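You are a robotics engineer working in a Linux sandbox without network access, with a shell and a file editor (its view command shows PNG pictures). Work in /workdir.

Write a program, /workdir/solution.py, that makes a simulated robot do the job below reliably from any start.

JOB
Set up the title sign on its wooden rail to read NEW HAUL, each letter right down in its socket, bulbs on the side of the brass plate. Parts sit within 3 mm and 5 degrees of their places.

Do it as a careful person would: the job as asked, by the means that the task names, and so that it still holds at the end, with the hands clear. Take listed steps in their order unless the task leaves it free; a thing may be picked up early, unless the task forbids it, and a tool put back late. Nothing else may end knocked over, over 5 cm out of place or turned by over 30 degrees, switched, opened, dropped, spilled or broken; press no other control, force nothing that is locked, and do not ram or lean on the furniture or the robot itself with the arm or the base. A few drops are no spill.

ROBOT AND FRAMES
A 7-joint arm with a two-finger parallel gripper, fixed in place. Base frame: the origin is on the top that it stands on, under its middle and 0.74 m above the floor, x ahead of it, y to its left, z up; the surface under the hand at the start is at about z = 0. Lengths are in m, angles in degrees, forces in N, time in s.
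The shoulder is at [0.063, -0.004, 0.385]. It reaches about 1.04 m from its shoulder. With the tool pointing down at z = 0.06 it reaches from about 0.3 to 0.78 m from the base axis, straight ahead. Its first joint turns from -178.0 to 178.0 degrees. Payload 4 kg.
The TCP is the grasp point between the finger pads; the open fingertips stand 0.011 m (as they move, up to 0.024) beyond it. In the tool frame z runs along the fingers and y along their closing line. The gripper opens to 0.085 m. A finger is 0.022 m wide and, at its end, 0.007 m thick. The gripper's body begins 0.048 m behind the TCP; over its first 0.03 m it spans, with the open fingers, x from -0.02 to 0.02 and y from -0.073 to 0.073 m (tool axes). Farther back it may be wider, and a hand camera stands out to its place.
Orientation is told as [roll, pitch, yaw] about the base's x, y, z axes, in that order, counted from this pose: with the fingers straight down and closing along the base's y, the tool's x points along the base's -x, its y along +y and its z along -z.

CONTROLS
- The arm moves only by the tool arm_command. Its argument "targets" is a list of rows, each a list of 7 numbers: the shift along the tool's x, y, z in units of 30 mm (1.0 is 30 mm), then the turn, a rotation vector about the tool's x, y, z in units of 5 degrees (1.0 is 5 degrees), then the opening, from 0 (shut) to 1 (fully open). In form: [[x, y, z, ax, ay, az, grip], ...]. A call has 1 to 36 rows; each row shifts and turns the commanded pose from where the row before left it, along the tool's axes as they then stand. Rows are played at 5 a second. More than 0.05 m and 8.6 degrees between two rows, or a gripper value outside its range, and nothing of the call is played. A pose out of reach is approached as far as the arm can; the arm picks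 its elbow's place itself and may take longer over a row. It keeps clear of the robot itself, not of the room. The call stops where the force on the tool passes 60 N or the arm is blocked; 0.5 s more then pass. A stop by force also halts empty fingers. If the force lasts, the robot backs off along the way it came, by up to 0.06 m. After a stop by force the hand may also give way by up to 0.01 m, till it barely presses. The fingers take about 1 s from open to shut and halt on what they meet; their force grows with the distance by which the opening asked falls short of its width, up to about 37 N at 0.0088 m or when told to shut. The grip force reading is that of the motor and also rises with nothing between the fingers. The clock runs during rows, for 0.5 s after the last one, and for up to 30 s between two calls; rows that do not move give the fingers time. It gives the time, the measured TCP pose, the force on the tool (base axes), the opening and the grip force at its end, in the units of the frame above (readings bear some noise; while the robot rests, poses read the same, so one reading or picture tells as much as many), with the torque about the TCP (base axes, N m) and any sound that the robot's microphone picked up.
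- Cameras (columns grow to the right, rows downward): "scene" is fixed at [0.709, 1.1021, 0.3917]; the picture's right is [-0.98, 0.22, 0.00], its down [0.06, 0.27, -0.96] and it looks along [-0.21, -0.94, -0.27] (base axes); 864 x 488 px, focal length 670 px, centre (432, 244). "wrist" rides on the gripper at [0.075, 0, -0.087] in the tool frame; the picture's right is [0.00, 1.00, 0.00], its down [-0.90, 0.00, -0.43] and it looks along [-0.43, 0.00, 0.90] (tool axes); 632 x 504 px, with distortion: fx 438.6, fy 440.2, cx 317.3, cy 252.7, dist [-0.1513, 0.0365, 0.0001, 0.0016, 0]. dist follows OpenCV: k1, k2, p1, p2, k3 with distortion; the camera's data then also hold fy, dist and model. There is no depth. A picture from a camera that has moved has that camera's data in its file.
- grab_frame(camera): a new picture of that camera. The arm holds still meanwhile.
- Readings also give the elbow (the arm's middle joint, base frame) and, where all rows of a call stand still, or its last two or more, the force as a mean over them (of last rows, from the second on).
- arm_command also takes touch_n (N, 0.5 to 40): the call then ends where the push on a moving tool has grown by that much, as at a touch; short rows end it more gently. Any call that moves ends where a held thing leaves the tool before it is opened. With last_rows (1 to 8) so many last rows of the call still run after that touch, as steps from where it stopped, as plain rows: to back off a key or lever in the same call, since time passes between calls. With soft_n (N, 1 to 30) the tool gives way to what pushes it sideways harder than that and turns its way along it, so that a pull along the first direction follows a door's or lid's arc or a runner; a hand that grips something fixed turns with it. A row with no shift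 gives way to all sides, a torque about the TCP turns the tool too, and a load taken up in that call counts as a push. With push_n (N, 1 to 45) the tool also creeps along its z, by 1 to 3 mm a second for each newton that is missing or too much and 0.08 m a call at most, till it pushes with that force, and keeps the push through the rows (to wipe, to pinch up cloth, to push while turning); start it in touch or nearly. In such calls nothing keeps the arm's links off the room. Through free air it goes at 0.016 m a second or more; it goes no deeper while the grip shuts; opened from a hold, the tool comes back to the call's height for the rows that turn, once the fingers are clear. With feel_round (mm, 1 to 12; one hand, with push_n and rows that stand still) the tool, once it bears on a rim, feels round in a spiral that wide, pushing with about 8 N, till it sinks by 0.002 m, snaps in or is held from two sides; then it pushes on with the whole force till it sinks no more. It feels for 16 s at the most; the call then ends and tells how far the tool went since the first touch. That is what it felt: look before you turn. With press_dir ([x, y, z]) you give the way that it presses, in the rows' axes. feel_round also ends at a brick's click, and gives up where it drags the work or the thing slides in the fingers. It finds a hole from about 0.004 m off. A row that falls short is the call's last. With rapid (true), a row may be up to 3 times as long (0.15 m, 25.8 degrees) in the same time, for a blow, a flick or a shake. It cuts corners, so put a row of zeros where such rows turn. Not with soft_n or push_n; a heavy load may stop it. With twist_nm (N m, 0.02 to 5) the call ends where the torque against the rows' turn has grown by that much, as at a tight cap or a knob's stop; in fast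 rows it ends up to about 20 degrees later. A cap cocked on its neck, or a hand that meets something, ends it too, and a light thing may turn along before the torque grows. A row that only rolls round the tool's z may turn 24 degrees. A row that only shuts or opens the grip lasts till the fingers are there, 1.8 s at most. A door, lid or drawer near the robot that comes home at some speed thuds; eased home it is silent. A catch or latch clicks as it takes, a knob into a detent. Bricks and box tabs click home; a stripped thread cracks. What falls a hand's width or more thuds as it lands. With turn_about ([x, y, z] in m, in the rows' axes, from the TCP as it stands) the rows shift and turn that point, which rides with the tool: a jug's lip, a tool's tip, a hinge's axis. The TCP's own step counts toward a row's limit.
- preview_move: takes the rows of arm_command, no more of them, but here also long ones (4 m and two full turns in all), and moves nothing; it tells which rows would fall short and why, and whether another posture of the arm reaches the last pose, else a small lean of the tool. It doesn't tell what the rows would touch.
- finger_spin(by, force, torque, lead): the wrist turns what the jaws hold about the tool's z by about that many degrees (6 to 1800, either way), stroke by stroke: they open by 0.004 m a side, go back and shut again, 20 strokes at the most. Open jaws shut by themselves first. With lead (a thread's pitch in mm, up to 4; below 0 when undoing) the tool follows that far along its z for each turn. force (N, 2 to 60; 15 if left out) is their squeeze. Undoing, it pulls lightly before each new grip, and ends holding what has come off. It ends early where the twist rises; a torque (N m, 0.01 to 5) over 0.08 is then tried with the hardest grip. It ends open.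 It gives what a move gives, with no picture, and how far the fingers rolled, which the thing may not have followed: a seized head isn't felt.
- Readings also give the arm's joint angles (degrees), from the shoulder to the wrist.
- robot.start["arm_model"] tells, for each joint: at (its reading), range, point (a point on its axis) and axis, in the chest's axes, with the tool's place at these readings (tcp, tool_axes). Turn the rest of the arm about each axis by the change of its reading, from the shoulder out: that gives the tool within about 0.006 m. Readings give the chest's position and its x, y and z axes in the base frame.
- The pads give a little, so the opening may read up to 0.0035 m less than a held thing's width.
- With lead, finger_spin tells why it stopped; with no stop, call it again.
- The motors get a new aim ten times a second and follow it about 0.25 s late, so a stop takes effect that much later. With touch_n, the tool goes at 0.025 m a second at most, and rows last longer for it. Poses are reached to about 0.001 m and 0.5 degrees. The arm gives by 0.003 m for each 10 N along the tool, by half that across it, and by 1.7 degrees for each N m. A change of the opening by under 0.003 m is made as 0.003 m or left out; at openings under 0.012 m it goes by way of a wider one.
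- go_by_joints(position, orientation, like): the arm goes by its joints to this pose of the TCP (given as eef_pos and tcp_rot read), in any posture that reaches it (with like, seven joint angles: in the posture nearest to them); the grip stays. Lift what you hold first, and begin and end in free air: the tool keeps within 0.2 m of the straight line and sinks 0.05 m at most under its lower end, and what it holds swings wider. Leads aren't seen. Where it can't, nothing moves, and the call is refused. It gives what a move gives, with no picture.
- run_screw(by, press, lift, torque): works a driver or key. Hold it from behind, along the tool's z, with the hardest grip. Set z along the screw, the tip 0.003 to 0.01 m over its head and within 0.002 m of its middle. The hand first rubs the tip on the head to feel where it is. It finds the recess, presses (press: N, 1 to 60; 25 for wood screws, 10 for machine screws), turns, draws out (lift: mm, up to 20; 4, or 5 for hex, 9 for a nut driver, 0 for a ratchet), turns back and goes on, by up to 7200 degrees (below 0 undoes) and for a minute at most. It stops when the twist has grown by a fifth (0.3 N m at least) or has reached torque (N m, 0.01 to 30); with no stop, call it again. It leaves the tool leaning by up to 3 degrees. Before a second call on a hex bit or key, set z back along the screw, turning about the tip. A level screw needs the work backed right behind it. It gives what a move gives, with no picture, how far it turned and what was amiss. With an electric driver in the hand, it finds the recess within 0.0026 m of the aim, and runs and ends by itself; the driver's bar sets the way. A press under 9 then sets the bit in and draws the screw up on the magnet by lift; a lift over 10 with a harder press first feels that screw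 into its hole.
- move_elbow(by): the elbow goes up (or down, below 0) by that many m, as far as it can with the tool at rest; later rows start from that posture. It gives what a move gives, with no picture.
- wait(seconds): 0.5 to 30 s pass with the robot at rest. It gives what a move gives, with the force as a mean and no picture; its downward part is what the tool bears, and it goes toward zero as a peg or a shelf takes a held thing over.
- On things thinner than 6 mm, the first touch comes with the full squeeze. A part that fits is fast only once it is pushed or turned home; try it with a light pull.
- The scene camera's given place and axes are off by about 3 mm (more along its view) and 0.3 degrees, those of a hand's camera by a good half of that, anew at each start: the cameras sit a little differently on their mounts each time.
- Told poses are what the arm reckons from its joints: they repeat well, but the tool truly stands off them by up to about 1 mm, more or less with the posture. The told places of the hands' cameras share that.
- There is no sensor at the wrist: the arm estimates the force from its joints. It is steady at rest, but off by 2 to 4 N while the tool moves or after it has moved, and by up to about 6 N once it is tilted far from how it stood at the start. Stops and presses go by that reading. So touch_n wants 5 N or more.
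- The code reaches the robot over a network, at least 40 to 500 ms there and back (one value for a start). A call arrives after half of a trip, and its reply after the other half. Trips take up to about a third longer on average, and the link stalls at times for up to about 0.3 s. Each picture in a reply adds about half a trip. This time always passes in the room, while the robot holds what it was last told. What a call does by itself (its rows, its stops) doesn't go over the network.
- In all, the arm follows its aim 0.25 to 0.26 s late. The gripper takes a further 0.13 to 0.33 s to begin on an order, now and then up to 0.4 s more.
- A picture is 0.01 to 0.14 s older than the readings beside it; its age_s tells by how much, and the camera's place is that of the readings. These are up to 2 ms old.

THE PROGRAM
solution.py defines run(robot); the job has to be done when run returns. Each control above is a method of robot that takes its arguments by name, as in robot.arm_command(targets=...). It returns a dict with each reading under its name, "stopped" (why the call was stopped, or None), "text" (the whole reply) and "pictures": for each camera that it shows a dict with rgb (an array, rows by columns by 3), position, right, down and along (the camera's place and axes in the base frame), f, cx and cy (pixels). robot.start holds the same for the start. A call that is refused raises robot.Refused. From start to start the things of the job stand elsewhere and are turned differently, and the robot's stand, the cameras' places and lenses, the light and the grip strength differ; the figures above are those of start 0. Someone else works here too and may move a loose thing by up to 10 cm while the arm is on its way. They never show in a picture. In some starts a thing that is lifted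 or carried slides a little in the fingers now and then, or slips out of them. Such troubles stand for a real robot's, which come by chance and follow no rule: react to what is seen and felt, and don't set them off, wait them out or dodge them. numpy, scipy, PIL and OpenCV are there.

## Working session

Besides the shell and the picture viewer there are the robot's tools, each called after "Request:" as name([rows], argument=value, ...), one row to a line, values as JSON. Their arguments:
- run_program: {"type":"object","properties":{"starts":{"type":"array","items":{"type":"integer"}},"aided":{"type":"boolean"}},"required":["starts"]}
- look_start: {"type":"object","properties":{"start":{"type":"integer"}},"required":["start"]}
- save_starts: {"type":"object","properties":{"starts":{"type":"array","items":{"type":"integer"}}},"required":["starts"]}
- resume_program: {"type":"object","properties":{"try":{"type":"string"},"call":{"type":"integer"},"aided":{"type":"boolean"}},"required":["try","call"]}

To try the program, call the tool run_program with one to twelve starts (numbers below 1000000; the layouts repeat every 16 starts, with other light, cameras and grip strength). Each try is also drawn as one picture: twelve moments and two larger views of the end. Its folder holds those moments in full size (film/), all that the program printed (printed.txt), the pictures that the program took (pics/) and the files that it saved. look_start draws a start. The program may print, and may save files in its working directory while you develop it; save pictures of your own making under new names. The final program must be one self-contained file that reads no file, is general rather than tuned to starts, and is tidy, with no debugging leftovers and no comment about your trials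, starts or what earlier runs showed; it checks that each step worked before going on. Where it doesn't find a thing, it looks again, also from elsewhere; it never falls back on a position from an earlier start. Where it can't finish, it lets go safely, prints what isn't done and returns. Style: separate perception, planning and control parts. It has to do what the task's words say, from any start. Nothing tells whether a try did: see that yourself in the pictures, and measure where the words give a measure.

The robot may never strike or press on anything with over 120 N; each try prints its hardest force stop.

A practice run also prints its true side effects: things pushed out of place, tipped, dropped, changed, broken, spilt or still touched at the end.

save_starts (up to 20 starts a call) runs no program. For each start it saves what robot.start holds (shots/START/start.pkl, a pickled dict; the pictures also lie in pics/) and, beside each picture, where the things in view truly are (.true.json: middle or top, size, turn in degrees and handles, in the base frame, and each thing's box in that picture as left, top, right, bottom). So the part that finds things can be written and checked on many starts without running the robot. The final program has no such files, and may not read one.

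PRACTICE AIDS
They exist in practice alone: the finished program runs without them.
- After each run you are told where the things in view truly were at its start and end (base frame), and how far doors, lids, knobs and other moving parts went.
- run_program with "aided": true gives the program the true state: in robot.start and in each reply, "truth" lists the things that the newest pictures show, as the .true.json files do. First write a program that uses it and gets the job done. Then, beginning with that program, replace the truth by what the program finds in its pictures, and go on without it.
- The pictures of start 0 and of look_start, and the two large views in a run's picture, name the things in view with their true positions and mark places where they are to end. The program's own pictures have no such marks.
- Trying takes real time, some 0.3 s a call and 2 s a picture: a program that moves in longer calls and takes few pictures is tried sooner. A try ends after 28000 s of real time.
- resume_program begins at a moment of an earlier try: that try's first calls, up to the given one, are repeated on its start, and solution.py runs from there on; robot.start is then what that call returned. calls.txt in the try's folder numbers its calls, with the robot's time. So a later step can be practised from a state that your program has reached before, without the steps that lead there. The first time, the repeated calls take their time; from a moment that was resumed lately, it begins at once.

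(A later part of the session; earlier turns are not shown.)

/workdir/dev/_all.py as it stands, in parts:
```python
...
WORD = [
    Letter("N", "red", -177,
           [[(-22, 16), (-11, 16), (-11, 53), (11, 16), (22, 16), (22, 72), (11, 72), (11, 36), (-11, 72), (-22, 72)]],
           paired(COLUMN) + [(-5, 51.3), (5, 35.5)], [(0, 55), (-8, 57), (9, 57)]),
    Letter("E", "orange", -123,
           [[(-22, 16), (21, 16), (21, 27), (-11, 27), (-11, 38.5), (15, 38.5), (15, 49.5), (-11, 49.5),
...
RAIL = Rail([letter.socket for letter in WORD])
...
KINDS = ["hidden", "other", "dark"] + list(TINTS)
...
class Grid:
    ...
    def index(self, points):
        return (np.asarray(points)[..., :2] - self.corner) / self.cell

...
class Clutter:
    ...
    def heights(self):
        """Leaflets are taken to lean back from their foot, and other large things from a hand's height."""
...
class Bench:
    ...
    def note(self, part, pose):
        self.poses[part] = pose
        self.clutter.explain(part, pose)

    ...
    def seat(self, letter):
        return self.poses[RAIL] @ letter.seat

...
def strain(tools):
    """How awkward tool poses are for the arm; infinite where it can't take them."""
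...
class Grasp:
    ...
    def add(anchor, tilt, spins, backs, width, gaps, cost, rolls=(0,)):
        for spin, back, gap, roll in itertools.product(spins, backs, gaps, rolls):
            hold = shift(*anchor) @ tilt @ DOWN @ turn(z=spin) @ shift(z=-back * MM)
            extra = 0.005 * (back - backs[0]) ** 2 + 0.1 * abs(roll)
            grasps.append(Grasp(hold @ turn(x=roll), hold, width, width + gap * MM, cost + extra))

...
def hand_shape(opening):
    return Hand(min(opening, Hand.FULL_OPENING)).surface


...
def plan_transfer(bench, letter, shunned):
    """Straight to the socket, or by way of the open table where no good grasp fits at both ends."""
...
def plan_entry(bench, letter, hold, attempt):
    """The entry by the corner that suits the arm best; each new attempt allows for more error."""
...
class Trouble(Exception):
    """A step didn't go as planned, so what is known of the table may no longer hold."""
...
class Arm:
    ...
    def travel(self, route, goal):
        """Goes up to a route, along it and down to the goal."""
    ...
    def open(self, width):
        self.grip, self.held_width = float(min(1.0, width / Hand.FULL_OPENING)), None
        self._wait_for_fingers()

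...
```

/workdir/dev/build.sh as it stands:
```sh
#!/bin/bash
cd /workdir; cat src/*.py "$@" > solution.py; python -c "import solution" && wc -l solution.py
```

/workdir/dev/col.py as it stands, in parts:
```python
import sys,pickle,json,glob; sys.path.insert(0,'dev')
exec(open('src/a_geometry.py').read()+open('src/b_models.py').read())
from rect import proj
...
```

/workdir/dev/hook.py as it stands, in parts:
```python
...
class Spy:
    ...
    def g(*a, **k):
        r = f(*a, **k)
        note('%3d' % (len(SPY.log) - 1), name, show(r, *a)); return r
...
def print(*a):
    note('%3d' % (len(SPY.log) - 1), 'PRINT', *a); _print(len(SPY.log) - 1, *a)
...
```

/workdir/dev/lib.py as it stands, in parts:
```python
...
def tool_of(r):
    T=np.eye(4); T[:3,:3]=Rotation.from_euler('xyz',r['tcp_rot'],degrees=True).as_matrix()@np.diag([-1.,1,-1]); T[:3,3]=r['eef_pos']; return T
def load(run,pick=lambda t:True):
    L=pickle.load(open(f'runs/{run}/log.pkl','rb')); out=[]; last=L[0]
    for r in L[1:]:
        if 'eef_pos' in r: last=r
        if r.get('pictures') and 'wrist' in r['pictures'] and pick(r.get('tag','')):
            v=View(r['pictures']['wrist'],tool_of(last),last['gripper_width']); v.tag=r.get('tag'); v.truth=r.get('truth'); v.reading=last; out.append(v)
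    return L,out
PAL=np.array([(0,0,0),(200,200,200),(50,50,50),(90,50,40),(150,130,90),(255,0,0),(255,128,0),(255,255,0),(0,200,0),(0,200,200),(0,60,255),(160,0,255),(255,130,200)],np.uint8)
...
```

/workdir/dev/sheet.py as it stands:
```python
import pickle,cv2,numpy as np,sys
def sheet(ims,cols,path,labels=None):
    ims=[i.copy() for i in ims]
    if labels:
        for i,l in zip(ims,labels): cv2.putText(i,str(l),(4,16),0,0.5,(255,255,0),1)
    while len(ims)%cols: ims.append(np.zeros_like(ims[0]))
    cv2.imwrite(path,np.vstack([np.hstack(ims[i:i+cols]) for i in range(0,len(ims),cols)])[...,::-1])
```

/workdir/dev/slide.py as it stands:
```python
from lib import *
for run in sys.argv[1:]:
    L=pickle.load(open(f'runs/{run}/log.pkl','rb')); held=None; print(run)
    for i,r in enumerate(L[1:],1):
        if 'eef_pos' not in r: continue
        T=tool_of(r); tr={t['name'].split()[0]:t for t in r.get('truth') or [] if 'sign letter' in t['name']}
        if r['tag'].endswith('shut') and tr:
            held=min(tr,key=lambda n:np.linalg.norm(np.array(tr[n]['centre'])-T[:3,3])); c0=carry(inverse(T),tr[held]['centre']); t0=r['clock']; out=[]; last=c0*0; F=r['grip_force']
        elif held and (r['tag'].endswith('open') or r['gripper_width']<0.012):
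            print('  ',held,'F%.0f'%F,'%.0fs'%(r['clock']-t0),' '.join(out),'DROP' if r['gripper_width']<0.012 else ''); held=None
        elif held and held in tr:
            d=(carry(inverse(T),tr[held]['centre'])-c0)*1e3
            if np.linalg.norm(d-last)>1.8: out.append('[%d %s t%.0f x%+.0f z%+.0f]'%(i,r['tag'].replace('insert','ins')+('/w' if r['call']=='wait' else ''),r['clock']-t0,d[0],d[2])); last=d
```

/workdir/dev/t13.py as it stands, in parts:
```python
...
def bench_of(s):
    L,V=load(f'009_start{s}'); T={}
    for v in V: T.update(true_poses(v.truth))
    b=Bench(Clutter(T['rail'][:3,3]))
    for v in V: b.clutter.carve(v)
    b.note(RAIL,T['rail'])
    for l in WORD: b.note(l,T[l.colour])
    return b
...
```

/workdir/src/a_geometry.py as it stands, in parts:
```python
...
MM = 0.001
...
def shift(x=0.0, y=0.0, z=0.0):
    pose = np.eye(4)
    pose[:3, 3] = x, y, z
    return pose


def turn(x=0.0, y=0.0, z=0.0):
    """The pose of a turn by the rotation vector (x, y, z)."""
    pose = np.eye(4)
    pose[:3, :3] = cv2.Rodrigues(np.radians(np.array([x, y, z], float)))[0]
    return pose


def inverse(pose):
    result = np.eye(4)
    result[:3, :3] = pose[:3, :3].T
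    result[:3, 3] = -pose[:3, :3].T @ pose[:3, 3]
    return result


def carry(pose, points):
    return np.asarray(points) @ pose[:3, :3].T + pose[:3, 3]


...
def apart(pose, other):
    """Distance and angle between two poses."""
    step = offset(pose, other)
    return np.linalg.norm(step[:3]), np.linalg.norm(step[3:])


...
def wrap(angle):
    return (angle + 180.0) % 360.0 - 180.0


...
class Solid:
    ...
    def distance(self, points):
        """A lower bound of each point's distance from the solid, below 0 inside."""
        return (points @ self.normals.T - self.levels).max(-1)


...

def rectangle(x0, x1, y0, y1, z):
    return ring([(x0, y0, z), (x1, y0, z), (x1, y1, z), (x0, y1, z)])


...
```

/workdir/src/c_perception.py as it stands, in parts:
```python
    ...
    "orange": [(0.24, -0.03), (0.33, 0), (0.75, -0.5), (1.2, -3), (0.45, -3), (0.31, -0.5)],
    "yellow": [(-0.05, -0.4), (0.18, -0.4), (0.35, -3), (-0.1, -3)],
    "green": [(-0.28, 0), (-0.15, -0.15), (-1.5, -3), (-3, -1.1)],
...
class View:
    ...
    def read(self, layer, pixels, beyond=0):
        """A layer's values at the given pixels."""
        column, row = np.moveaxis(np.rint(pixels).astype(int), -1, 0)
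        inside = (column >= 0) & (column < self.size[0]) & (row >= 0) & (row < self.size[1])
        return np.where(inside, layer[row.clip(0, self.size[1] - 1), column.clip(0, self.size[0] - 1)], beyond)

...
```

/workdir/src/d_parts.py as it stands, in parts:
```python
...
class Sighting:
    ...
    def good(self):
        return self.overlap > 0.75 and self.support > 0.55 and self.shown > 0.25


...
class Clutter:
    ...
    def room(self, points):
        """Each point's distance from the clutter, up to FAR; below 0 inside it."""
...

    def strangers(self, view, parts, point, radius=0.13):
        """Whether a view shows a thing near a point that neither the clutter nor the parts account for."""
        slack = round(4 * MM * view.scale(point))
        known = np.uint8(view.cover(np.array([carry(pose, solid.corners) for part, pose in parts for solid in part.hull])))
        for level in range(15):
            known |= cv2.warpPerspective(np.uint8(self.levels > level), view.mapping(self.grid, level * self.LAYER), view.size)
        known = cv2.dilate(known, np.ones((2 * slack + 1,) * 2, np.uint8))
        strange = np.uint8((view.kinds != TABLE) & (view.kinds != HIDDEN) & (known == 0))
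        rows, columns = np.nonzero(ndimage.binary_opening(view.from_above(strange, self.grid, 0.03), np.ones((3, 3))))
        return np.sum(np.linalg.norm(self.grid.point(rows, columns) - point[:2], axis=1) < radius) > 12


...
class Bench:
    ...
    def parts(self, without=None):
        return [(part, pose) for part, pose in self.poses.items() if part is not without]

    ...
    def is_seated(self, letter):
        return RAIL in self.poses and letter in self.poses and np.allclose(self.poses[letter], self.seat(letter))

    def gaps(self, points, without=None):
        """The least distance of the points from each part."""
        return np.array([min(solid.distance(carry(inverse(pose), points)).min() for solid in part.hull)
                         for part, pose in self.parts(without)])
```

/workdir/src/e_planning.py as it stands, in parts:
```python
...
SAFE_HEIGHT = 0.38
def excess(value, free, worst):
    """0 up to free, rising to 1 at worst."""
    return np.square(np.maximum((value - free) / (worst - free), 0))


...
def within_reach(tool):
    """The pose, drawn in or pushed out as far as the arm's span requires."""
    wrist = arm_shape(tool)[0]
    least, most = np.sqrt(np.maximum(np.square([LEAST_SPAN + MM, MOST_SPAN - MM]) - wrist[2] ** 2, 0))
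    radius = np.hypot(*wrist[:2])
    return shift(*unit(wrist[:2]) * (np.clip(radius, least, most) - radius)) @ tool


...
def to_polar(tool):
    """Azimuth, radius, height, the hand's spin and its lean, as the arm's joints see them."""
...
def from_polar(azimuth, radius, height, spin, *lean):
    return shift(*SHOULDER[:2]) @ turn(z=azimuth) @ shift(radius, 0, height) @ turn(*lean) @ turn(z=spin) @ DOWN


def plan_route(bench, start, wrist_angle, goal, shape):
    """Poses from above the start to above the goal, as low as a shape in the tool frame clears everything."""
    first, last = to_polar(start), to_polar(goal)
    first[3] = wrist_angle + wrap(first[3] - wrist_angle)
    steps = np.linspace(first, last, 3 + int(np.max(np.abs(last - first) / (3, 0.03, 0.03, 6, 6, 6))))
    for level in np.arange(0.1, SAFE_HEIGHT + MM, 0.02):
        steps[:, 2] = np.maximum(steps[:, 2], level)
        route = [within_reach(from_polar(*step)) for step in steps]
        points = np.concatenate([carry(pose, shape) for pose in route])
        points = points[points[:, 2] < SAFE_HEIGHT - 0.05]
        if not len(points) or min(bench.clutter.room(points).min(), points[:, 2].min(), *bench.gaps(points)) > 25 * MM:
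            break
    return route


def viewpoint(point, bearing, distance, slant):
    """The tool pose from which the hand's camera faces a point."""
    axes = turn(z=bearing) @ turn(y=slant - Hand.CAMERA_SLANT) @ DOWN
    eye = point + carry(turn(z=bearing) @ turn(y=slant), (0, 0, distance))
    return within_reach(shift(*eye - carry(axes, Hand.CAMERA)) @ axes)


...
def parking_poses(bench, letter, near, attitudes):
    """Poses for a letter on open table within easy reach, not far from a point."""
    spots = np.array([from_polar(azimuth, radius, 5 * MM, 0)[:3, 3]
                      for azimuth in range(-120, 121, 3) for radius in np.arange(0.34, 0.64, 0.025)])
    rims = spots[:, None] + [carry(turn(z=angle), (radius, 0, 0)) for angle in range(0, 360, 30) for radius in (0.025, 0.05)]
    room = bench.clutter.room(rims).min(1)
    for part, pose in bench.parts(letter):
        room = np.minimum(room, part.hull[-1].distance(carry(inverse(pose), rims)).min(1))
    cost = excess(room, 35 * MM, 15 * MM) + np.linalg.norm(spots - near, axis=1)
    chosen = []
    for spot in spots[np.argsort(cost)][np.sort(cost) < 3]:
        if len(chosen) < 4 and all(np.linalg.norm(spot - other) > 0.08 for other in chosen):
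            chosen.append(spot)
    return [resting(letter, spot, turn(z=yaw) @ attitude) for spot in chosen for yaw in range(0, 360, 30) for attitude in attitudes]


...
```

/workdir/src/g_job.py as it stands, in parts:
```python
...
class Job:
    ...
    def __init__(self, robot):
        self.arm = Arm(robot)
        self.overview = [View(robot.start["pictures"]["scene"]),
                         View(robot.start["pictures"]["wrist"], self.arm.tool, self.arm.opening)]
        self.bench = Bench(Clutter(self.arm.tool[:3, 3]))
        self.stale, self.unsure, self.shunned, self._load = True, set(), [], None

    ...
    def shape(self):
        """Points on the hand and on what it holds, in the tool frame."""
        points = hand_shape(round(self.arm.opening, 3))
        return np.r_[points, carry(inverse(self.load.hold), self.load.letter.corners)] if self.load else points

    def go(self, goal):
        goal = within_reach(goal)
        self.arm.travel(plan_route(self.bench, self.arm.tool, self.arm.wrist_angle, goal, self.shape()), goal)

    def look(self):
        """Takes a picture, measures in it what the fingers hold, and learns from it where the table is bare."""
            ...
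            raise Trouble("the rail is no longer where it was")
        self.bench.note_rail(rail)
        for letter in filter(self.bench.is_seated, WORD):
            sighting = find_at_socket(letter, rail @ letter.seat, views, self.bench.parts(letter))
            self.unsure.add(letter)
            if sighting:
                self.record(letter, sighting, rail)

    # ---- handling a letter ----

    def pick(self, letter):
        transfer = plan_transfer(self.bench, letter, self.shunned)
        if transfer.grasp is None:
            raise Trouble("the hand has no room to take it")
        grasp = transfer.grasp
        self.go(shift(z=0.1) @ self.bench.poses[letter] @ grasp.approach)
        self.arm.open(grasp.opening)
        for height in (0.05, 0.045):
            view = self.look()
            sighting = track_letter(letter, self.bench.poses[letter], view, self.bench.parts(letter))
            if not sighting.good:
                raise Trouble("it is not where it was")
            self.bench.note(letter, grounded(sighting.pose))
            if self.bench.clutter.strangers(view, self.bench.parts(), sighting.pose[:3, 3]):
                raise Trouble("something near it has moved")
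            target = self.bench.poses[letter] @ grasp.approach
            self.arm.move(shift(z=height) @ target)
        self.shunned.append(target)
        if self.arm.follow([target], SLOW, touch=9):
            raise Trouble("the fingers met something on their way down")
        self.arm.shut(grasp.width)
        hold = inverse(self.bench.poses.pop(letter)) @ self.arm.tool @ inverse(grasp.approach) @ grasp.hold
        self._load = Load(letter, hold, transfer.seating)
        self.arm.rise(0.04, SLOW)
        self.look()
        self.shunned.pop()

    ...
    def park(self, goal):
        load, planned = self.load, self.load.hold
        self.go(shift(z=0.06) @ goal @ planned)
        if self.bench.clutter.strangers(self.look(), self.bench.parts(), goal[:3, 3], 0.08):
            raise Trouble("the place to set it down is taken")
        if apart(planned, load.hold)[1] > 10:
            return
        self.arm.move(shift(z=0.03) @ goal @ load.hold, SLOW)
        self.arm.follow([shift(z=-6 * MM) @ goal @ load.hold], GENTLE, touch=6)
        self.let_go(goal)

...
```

```bash
cd /workdir && python - <<'E'
p='src/c_perception.py'; s=open(p).read()
s=s.replace('"yellow": [(-0.05, -0.4), (0.18, -0.4), (0.35, -3), (-0.1, -3)]','"yellow": [(-0.04, -0.25), (0.08, -0.25), (0.18, -0.4), (0.35, -3), (-0.1, -3)]')
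open(p,'w').write(s)
p='src/d_parts.py'; s=open(p).read()
s=s.replace("return self.overlap > 0.75 and self.support > 0.55 and self.shown > 0.25","return self.shown > 0.25 and self.support > 0.55 and self.overlap > (0.55 if self.support > 0.8 else 0.75)")
open(p,'w').write(s)
E
cat > dev/moves.py <<'E'
from lib import *
for run in sys.argv[1:]:
    L=pickle.load(open(f'runs/{run}/log.pkl','rb')); last={}; touched=set(); print(run)
    for i,r in enumerate(L):
        tr={t['name']:t for t in r.get('truth') or []}
        if 'eef_pos' in r and r.get('tag','').endswith('shut'):
            T=tool_of(r); c={n:t for n,t in {**last,**tr}.items() if 'sign letter' in n}
            touched.add(min(c,key=lambda n:np.linalg.norm(np.array(c[n]['centre'])-T[:3,3])))
        for n,t in tr.items():
            if n in last and n not in touched and 'centre' in t:
                d=np.array(t['centre'])-last[n]['centre']
                if np.linalg.norm(d)>0.003: print('  ',i,r.get('tag'),r.get('clock'),n,d*1e3,t.get('yaw',0)-last[n].get('yaw',0))
            last[n]=t
E
python dev/moves.py $(ls runs | grep -E "^(009|011|012)")
```

```text
009_start0
009_start1
009_start13
009_start15
009_start8
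009_start9
011_start0
011_start1
011_start2
012_start10
012_start11
012_start12
012_start3
012_start5
012_start7
```

```bash
cd /workdir && python dev/slide.py 010_start2 011_start0 011_start1 011_start2 009_start0 009_start1 009_start13 009_start15 009_start8 009_start9 2>&1 | grep -v "s  $" | cut -c1-250
```

```text
010_start2
   yellow F33 10s  DROP
011_start0
   orange F37 3s [51 pick/rise t2 x+1 z+41] DROP
   orange F37 28s [95 pick/rise t2 x+1 z+6] 
   teal F37 35s [204 ins/go t14 x-1 z+2] 
011_start1
   orange F39 6s  DROP
   yellow F38 32s [117 ins/go t12 x+0 z+3] 
   blue F38 225s [204 ins/go t5 x-6 z+20] [205 ins/go t12 x-5 z+23] [217 survey/go t42 x-6 z+23] [225 survey/search/go t66 x-4 z+25] [244 survey/search/go t125 x-3 z+28] 
   blue F38 31s [306 ins t27 x-0 z+0] 
   purple F39 62s [322 pick/rise t2 x-1 z+8] [341 ins/go t44 x-1 z+12] 
011_start2
   yellow F33 38s [93 ins/go t13 x-1 z+5] 
   green F33 28s [121 ins/go t9 x-0 z+2] 
009_start0
009_start1
009_start13
009_start15
009_start8
009_start9
```

```bash
cd /workdir && python - <<'E'
p='src/e_planning.py'; s=open(p).read()
old=s[s.index('def plan_route'):s.index('def viewpoint')]
new='''def exposure(bench, route):
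    """How long a route keeps a load over things that it could knock down if it fell."""
    rims = np.array([pose[:3, 3] for pose in route])[:, None] * (1, 1, 0) + circle(35 * MM, 15 * MM)
    nearness = excess(bench.clutter.room(rims).min(1).clip(0, None), 40 * MM, 0) + 0.1
    for letter, pose in bench.parts(RAIL):
        if not bench.is_seated(letter):
            nearness += 0.3 * excess(letter.hull[0].distance(carry(inverse(pose), rims)).min(1).clip(0, None), 30 * MM, 0)
    return nearness[1:] @ [max(np.divide(apart(a, b), (30 * MM, 6))) for a, b in zip(route, route[1:])]


def plan_route(bench, start, wrist_angle, goal, shape, loaded):
    """Poses from above the start to above the goal, as low as a shape in the tool frame clears everything.

    With a load, the route bends round the clutter.
    """
    def poses_of(steps):
        return [within_reach(from_polar(*step)) for step in steps]

    first, last = to_polar(start), to_polar(goal)
    first[3] = wrist_angle + wrap(first[3] - wrist_angle)
    steps = np.linspace(first, last, 3 + int(np.max(np.abs(last - first) / (3, 0.03, 0.03, 6, 6, 6))))
    if loaded and len(steps) > 6:
        swell = np.sin(np.linspace(0, np.pi, len(steps)))[:, None]
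        bends = [(azimuth, radius, 0, 0, 0, 0) for azimuth in (0, -6, 6, -12, 12) for radius in (0, -0.05, 0.05, -0.1, 0.1)]
        steps = min((steps + swell * bend for bend in bends), key=lambda bent: exposure(bench, poses_of(bent)))
    for level in np.arange(0.1, SAFE_HEIGHT + MM, 0.02):
        steps[:, 2] = np.maximum(steps[:, 2], level)
        route = poses_of(steps)
        points = np.concatenate([carry(pose, shape) for pose in route])
        points = points[points[:, 2] < SAFE_HEIGHT - 0.05]
        if not len(points) or min(bench.clutter.room(points).min(), points[:, 2].min(), *bench.gaps(points)) > 25 * MM:
            break
    return route


'''
s=s.replace(old,new)
s=s.replace("rims = spots[:, None] + [carry(turn(z=angle), (radius, 0, 0)) for angle in range(0, 360, 30) for radius in (0.025, 0.05)]","rims = spots[:, None] + np.r_[circle(25 * MM), circle(50 * MM)]")
open(p,'w').write(s)
p='src/a_geometry.py'; s=open(p).read()
s=s.replace('''def rectangle(''','''def circle(radius, z=0.0):
    return np.array([carry(turn(z=angle), (radius, 0, z)) for angle in range(0, 360, 30)])


def rectangle(''')
open(p,'w').write(s)
p='src/g_job.py'; s=open(p).read()
s=s.replace("self.arm.travel(plan_route(self.bench, self.arm.tool, self.arm.wrist_angle, goal, self.shape()), goal)","route = plan_route(self.bench, self.arm.tool, self.arm.wrist_angle, goal, self.shape(), self.arm.holding)\n        self.arm.travel(route, goal)")
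s=s.replace('''        grasp = transfer.grasp
        self.go(shift(z=0.1) @ self.bench.poses[letter] @ grasp.approach)
''','''        grasp = transfer.grasp
        self.shunned.append(self.bench.poses[letter] @ grasp.approach)
        self.go(shift(z=0.1) @ self.shunned[-1])
''')
s=s.replace('''            if self.bench.clutter.strangers(view, self.bench.parts(), sighting.pose[:3, 3]):
                raise Trouble("something near it has moved")
''','''            self.check_surroundings(view, sighting.pose[:3, 3], 0.13)
''')
s=s.replace("        self.shunned.append(target)\n","")
s=s.replace('''        if self.bench.clutter.strangers(self.look(), self.bench.parts(), goal[:3, 3], 0.08):
            raise Trouble("the place to set it down is taken")
''','''        self.check_surroundings(self.look(), goal[:3, 3], 0.08)
''')
s=s.replace('''    # ---- handling a letter ----
''','''    def check_surroundings(self, view, point, radius):
        """Raises Trouble if something new shows near a point, unless two surveys have left it unexplained."""
        alarms = sum(np.linalg.norm(point - other) < 0.03 for other in self.alarms)
        if alarms < 2 and self.bench.clutter.strangers(view, self.bench.parts(), point, radius):
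            self.alarms.append(point)
            raise Trouble("something nearby has moved")

    # ---- handling a letter ----
''')
s=s.replace("self.stale, self.unsure, self.shunned, self._load = True, set(), [], None","self.stale, self.unsure, self.shunned, self.alarms, self._load = True, set(), [], [], None")
open(p,'w').write(s)
p='src/d_parts.py'; s=open(p).read()
s=s.replace("def strangers(self, view, parts, point, radius=0.13)","def strangers(self, view, parts, point, radius)")
open(p,'w').write(s)
E
cat dev/t13.py
```

```text
from lib import *
def desc(t,b,l):
    if t.grasp is None: return 'NONE'
    g=t.grasp; e=Rotation.from_matrix((g.hold@inverse(DOWN))[:3,:3]).as_rotvec(degrees=True) if g.hold[0,0]>0 else Rotation.from_matrix((g.hold@turn(z=180)@inverse(DOWN))[:3,:3]).as_rotvec(degrees=True)
    return '%s %.1f p%+.0f r%.0f o%.0f%s@%.0f,%.0f'%('seat' if t.seating else 'PARK',t.cost,e[1],apart(g.hold,g.approach)[1],g.opening*1e3,'' if g.hold[0,0]>0 else ' FLIP',g.hold[0,3]*1e3,g.hold[2,3]*1e3)
def bench_of(s):
    L,V=load(f'009_start{s}'); T={}
    for v in V: T.update(true_poses(v.truth))
    b=Bench(Clutter(T['rail'][:3,3]))
    for v in V: b.clutter.carve(v)
    b.note(RAIL,T['rail'])
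    for l in WORD: b.note(l,T[l.colour])
    return b
if __name__=='__main__':
  for s in (0,1,8,9,13,15):
    b=bench_of(s)
    for l in WORD:
        t0=time.time(); t=plan_transfer(b,l,[]); txt=desc(t,b,l)
        tool=b.poses[l]@t.grasp.approach
        if not t.seating:
            b.note(l,t.goal); t=plan_transfer(b,l,[]); txt+=' -> %s '%t.goal[:2,3]+desc(t,b,l)
        b.poses.pop(l); e=plan_entry(b,l,t.grasp.hold,0); shape=np.r_[hand_shape(0.018),carry(inverse(t.grasp.hold),l.corners)]
        r=plan_route(b,shift(z=.035)@tool,to_polar(tool)[3],b.seat(l)@e.high@t.grasp.hold,shape)
        print(s,l.name,txt,'| entry',offset(np.eye(4),e.inside)[3:5].round(),'route z %.2f n %d'%(max(p[2,3] for p in r),len(r)),'%.1fs'%(time.time()-t0))
        b.note(l,b.seat(l))
```

```bash
cd /workdir && cat > dev/t17.py <<'E'
from lib import *
from t13 import bench_of
ims=[]
for s in (0,8,13,15):
    b=bench_of(s); g=b.clutter.grid; Z=5
    im=cv2.resize(np.uint8(255-(b.clutter.heights()>0)*80-(b.clutter.heights()/0.44*150)),None,fx=Z,fy=Z,interpolation=0); im=np.dstack([im]*3)
    px=lambda p:np.int32((g.index(p)+.5)*Z)
    for part,pose in b.parts(): cv2.polylines(im,[cv2.convexHull(px(carry(pose,part.hull[0].corners)))],True,(0,0,0),1)
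    for l in WORD:
        t=plan_transfer(b,l,[])
        if not t.seating: b.note(l,t.goal); t=plan_transfer(b,l,[])
        tool=b.poses[l]@t.grasp.approach
        b.poses.pop(l); e=plan_entry(b,l,t.grasp.hold,0); shape=np.r_[hand_shape(0.018),carry(inverse(t.grasp.hold),l.corners)]
        for loaded in (0,1):
            t0=time.time(); r=plan_route(b,shift(z=.035)@tool,to_polar(tool)[3],b.seat(l)@e.high@t.grasp.hold,shape,loaded)
            print(s,l.name,'%.1f %.2fs'%(exposure(b,r),time.time()-t0),'strain %.1f z %.2f'%(strain(np.array(r)).max(),max(p[2,3] for p in r)),end=' | ')
            cv2.polylines(im,[px(np.array([p[:3,3] for p in r]))],False,tuple(int(x) for x in PAL[KINDS.index(l.colour)]),1+2*loaded)
        print(); b.note(l,b.seat(l))
    ims.append(im[300:1100,300:1100][::-1].copy())
sheet(ims,2,'v/a.png')
E
python dev/t17.py
```

```text
0 N 16.2 0.18s strain 0.0 z 0.20 | 0 N 7.9 0.35s strain 0.0 z 0.17 | 
0 E 0.6 0.02s strain 0.0 z 0.18 | 0 E 0.6 0.10s strain 0.0 z 0.18 | 
0 W 2.1 0.03s strain 0.0 z 0.18 | 0 W 0.9 0.06s strain 0.0 z 0.17 | 
0 H 5.3 0.07s strain 0.0 z 0.18 | 0 H 1.9 0.12s strain 0.0 z 0.17 | 
0 A 6.2 0.10s strain 0.2 z 0.18 | 0 A 2.9 0.23s strain 0.9 z 0.18 | 
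0 U 7.9 0.05s strain 0.0 z 0.18 | 0 U 2.6 0.13s strain 0.0 z 0.18 | 
0 L 28.8 0.13s strain 0.0 z 0.18 | 0 L 4.3 0.28s strain 0.0 z 0.18 | 
8 N 7.1 0.05s strain 0.0 z 0.20 | 8 N 5.1 0.11s strain 0.0 z 0.18 | 
8 E 4.0 0.03s strain 0.0 z 0.18 | 8 E 1.4 0.07s strain 0.0 z 0.18 | 
8 W 3.6 0.05s strain 0.0 z 0.18 | 8 W 1.7 0.13s strain 0.0 z 0.18 | 
8 H 4.6 0.04s strain 0.0 z 0.18 | 8 H 1.0 0.08s strain 0.0 z 0.17 | 
8 A 11.1 0.17s strain 0.7 z 0.18 | 8 A 5.9 0.37s strain 0.9 z 0.18 | 
8 U 13.1 0.19s strain 0.0 z 0.20 | 8 U 5.5 0.37s strain 0.0 z 0.20 | 
8 L 18.3 0.19s strain 0.0 z 0.18 | 8 L 5.5 0.39s strain 0.0 z 0.18 | 
13 N 5.0 0.04s strain 0.0 z 0.17 | 13 N 1.8 0.09s strain 0.0 z 0.17 | 
13 E 23.5 0.14s strain 0.0 z 0.18 | 13 E 6.3 0.32s strain 0.0 z 0.18 | 
13 W 0.5 0.03s strain 0.0 z 0.18 | 13 W 0.6 0.09s strain 0.0 z 0.17 | 
13 H 19.2 0.24s strain 0.0 z 0.22 | 13 H 5.1 0.40s strain 0.1 z 0.17 | 
13 A 1.4 0.05s strain 0.1 z 0.18 | 13 A 0.8 0.14s strain 0.1 z 0.18 | 
13 U 11.0 0.23s strain 0.4 z 0.20 | 13 U 6.9 0.54s strain 0.4 z 0.20 | 
13 L 1.3 0.06s strain 0.0 z 0.18 | 13 L 1.3 0.17s strain 0.0 z 0.18 | 
15 N 23.1 0.14s strain 0.0 z 0.20 | 15 N 14.0 0.29s strain 0.0 z 0.20 | 
15 E 0.3 0.02s strain 0.0 z 0.18 | 15 E 0.3 0.02s strain 0.0 z 0.18 | 
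15 W 2.3 0.06s strain 0.0 z 0.18 | 15 W 1.7 0.15s strain 0.0 z 0.18 | 
15 H 32.7 0.17s strain 0.0 z 0.20 | 15 H 6.4 0.25s strain 0.1 z 0.17 | 
15 A 2.4 0.04s strain 0.1 z 0.18 | 15 A 1.5 0.10s strain 0.1 z 0.18 | 
15 U 1.1 0.04s strain 0.0 z 0.18 | 15 U 1.1 0.09s strain 0.0 z 0.18 | 
15 L 20.9 0.10s strain 0.0 z 0.18 | 15 L 3.6 0.22s strain 0.0 z 0.18 | 
```

View /workdir/v/a.png

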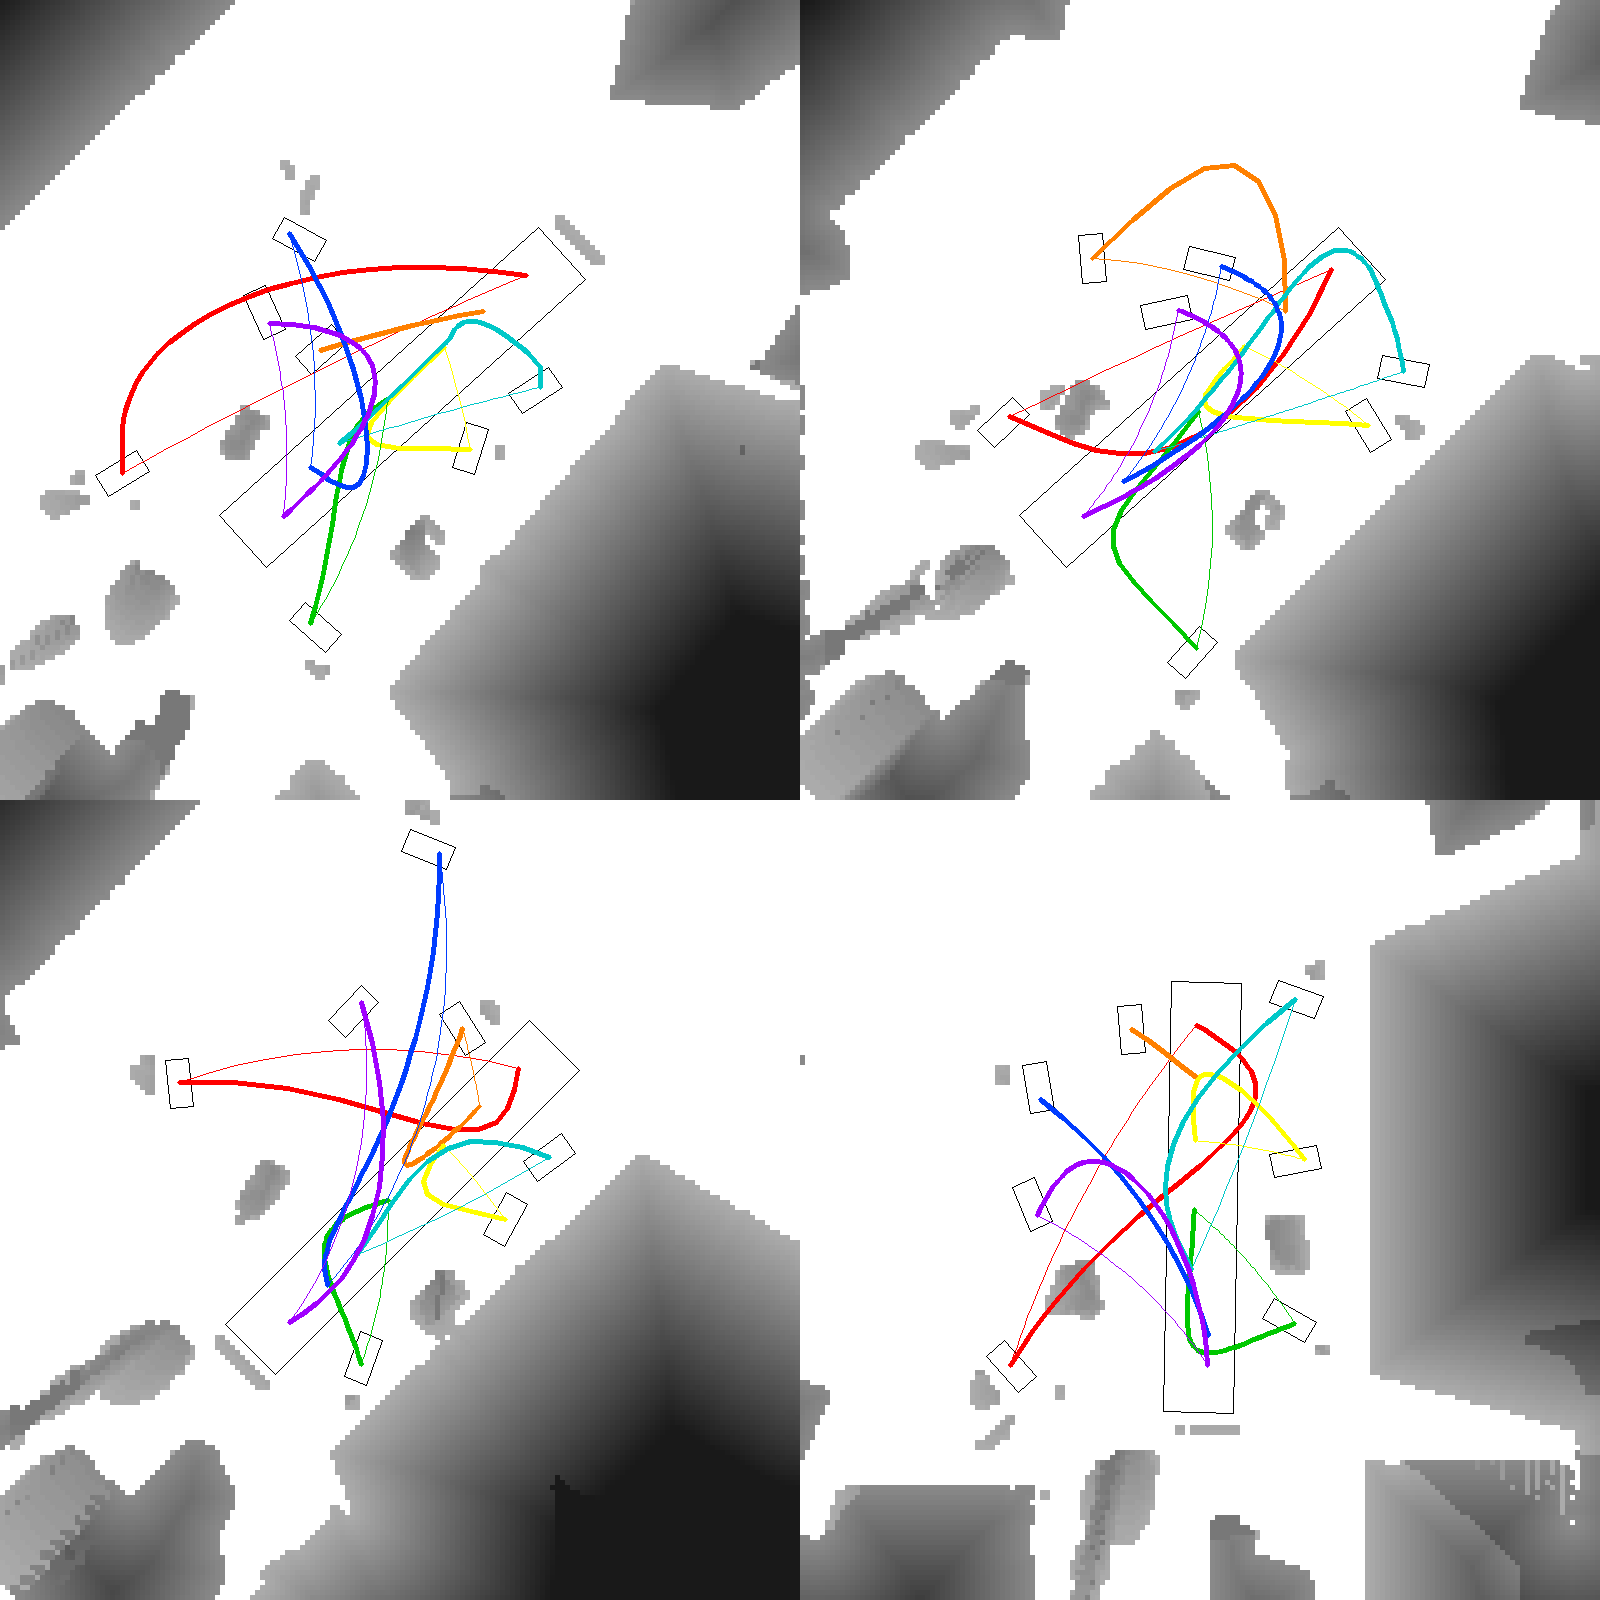

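```bash
cd /workdir && python - <<'E'
p='src/e_planning.py'; s=open(p).read()
old=s[s.index('def exposure'):s.index('def plan_route')]
new='''def exposure(bench, route):
    """How long a route keeps a load over things that it would hit if it fell; the clutter counts most."""
    below = np.array([pose[:3, 3] for pose in route])[:, None] * (1, 1, 0) + np.r_[circle(15 * MM), circle(45 * MM)]
    risk = 4 * excess(bench.clutter.room(below + (0, 0, 0.05)).clip(0, None), 30 * MM, 0)
    for part, pose in bench.parts():
        risk += 0.4 * (part.hull[0].distance(carry(inverse(pose), below)) < 10 * MM)
    rows = [max(np.divide(apart(a, b), (30 * MM, 6))) + apart(a, b)[0] / 0.1 for a, b in zip(route, route[1:])]
    return (risk.mean(1)[1:] + 0.1) @ rows


'''
s=s.replace(old,new)
s=s.replace("for azimuth in (0, -6, 6, -12, 12) for radius in (0, -0.05, 0.05, -0.1, 0.1)]","for azimuth in range(-18, 19, 6) for radius in np.linspace(-0.1, 0.1, 5)]")
open(p,'w').write(s)
p='src/a_geometry.py'; s=open(p).read()
s=s.replace("def circle(radius, z=0.0):","def circle(radius):").replace("(radius, 0, z)) for angle","(radius, 0, 0)) for angle")
open(p,'w').write(s)
E
python dev/t17.py | cut -c1-100
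```

```text
0 N 17.5 0.11s strain 0.0 z 0.20 | 0 N 4.8 0.30s strain 0.0 z 0.17 | 
0 E 2.3 0.02s strain 0.0 z 0.18 | 0 E 2.1 0.10s strain 0.0 z 0.18 | 
0 W 2.3 0.03s strain 0.0 z 0.18 | 0 W 2.3 0.11s strain 0.0 z 0.18 | 
0 H 6.0 0.07s strain 0.0 z 0.18 | 0 H 4.5 0.20s strain 0.0 z 0.17 | 
0 A 10.4 0.10s strain 0.2 z 0.18 | 0 A 6.1 0.38s strain 0.7 z 0.18 | 
0 U 5.6 0.05s strain 0.0 z 0.18 | 0 U 4.0 0.19s strain 0.0 z 0.18 | 
0 L 26.4 0.13s strain 0.0 z 0.18 | 0 L 10.1 0.48s strain 0.0 z 0.18 | 
8 N 10.1 0.05s strain 0.0 z 0.20 | 8 N 4.1 0.15s strain 0.0 z 0.17 | 
8 E 3.2 0.03s strain 0.0 z 0.18 | 8 E 2.5 0.11s strain 0.0 z 0.18 | 
8 W 4.1 0.05s strain 0.0 z 0.18 | 8 W 2.7 0.19s strain 0.0 z 0.18 | 
8 H 4.3 0.04s strain 0.0 z 0.18 | 8 H 2.6 0.12s strain 0.0 z 0.17 | 
8 A 13.0 0.17s strain 0.7 z 0.18 | 8 A 9.3 0.63s strain 0.9 z 0.18 | 
8 U 21.6 0.18s strain 0.0 z 0.20 | 8 U 12.2 0.60s strain 0.0 z 0.20 | 
8 L 26.4 0.19s strain 0.0 z 0.18 | 8 L 15.4 0.56s strain 0.0 z 0.18 | 
13 N 3.5 0.03s strain 0.0 z 0.17 | 13 N 3.2 0.13s strain 0.0 z 0.17 | 
13 E 15.1 0.14s strain 0.0 z 0.18 | 13 E 7.1 0.46s strain 0.0 z 0.18 | 
13 W 1.5 0.02s strain 0.0 z 0.18 | 13 W 1.5 0.09s strain 0.0 z 0.18 | 
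13 H 16.4 0.17s strain 0.0 z 0.22 | 13 H 10.2 0.42s strain 0.0 z 0.18 | 
13 A 3.3 0.03s strain 0.1 z 0.18 | 13 A 3.3 0.12s strain 0.1 z 0.18 | 
13 U 15.5 0.17s strain 0.4 z 0.20 | 13 U 11.7 0.51s strain 0.4 z 0.20 | 
13 L 4.3 0.04s strain 0.0 z 0.18 | 13 L 4.1 0.16s strain 0.0 z 0.18 | 
15 N 17.5 0.14s strain 0.0 z 0.20 | 15 N 6.9 0.36s strain 0.0 z 0.17 | 
15 E 1.3 0.02s strain 0.0 z 0.18 | 15 E 1.3 0.02s strain 0.0 z 0.18 | 
15 W 5.7 0.06s strain 0.0 z 0.18 | 15 W 4.0 0.22s strain 0.0 z 0.18 | 
15 H 29.7 0.16s strain 0.0 z 0.20 | 15 H 11.2 0.46s strain 0.0 z 0.18 | 
15 A 5.2 0.04s strain 0.1 z 0.18 | 15 A 5.0 0.23s strain 0.1 z 0.18 | 
15 U 3.5 0.06s strain 0.0 z 0.18 | 15 U 3.4 0.25s strain 0.0 z 0.18 | 
15 L 21.9 0.15s strain 0.0 z 0.18 | 15 L 7.9 0.63s strain 0.0 z 0.18 | 
```

View /workdir/v/a.png

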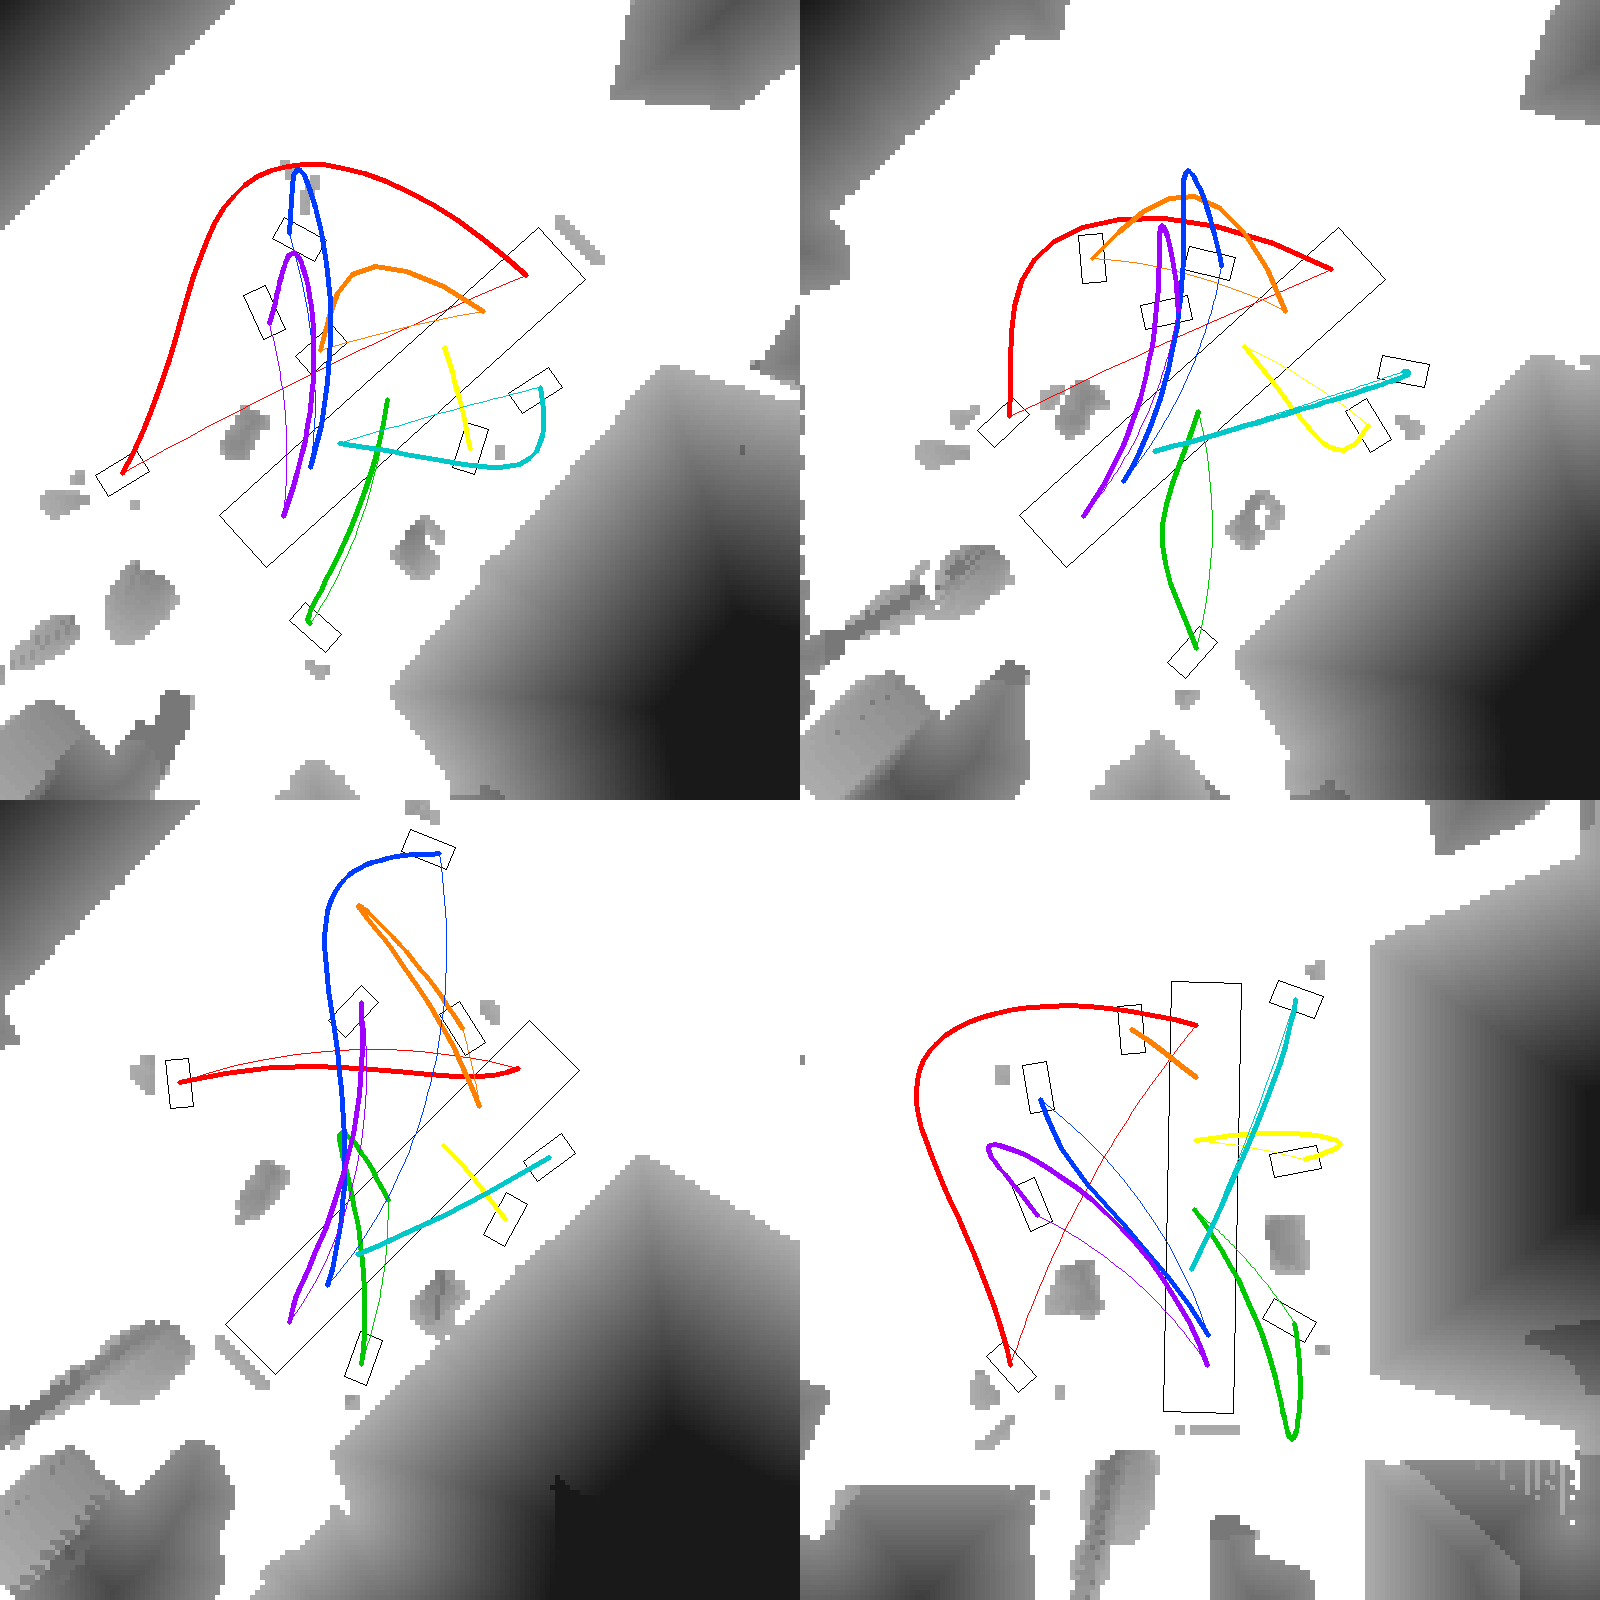

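```bash
cd /workdir && dev/build.sh dev/hook.py && rm -rf runs/00[2-7]*
```

```text
1756 solution.py
```

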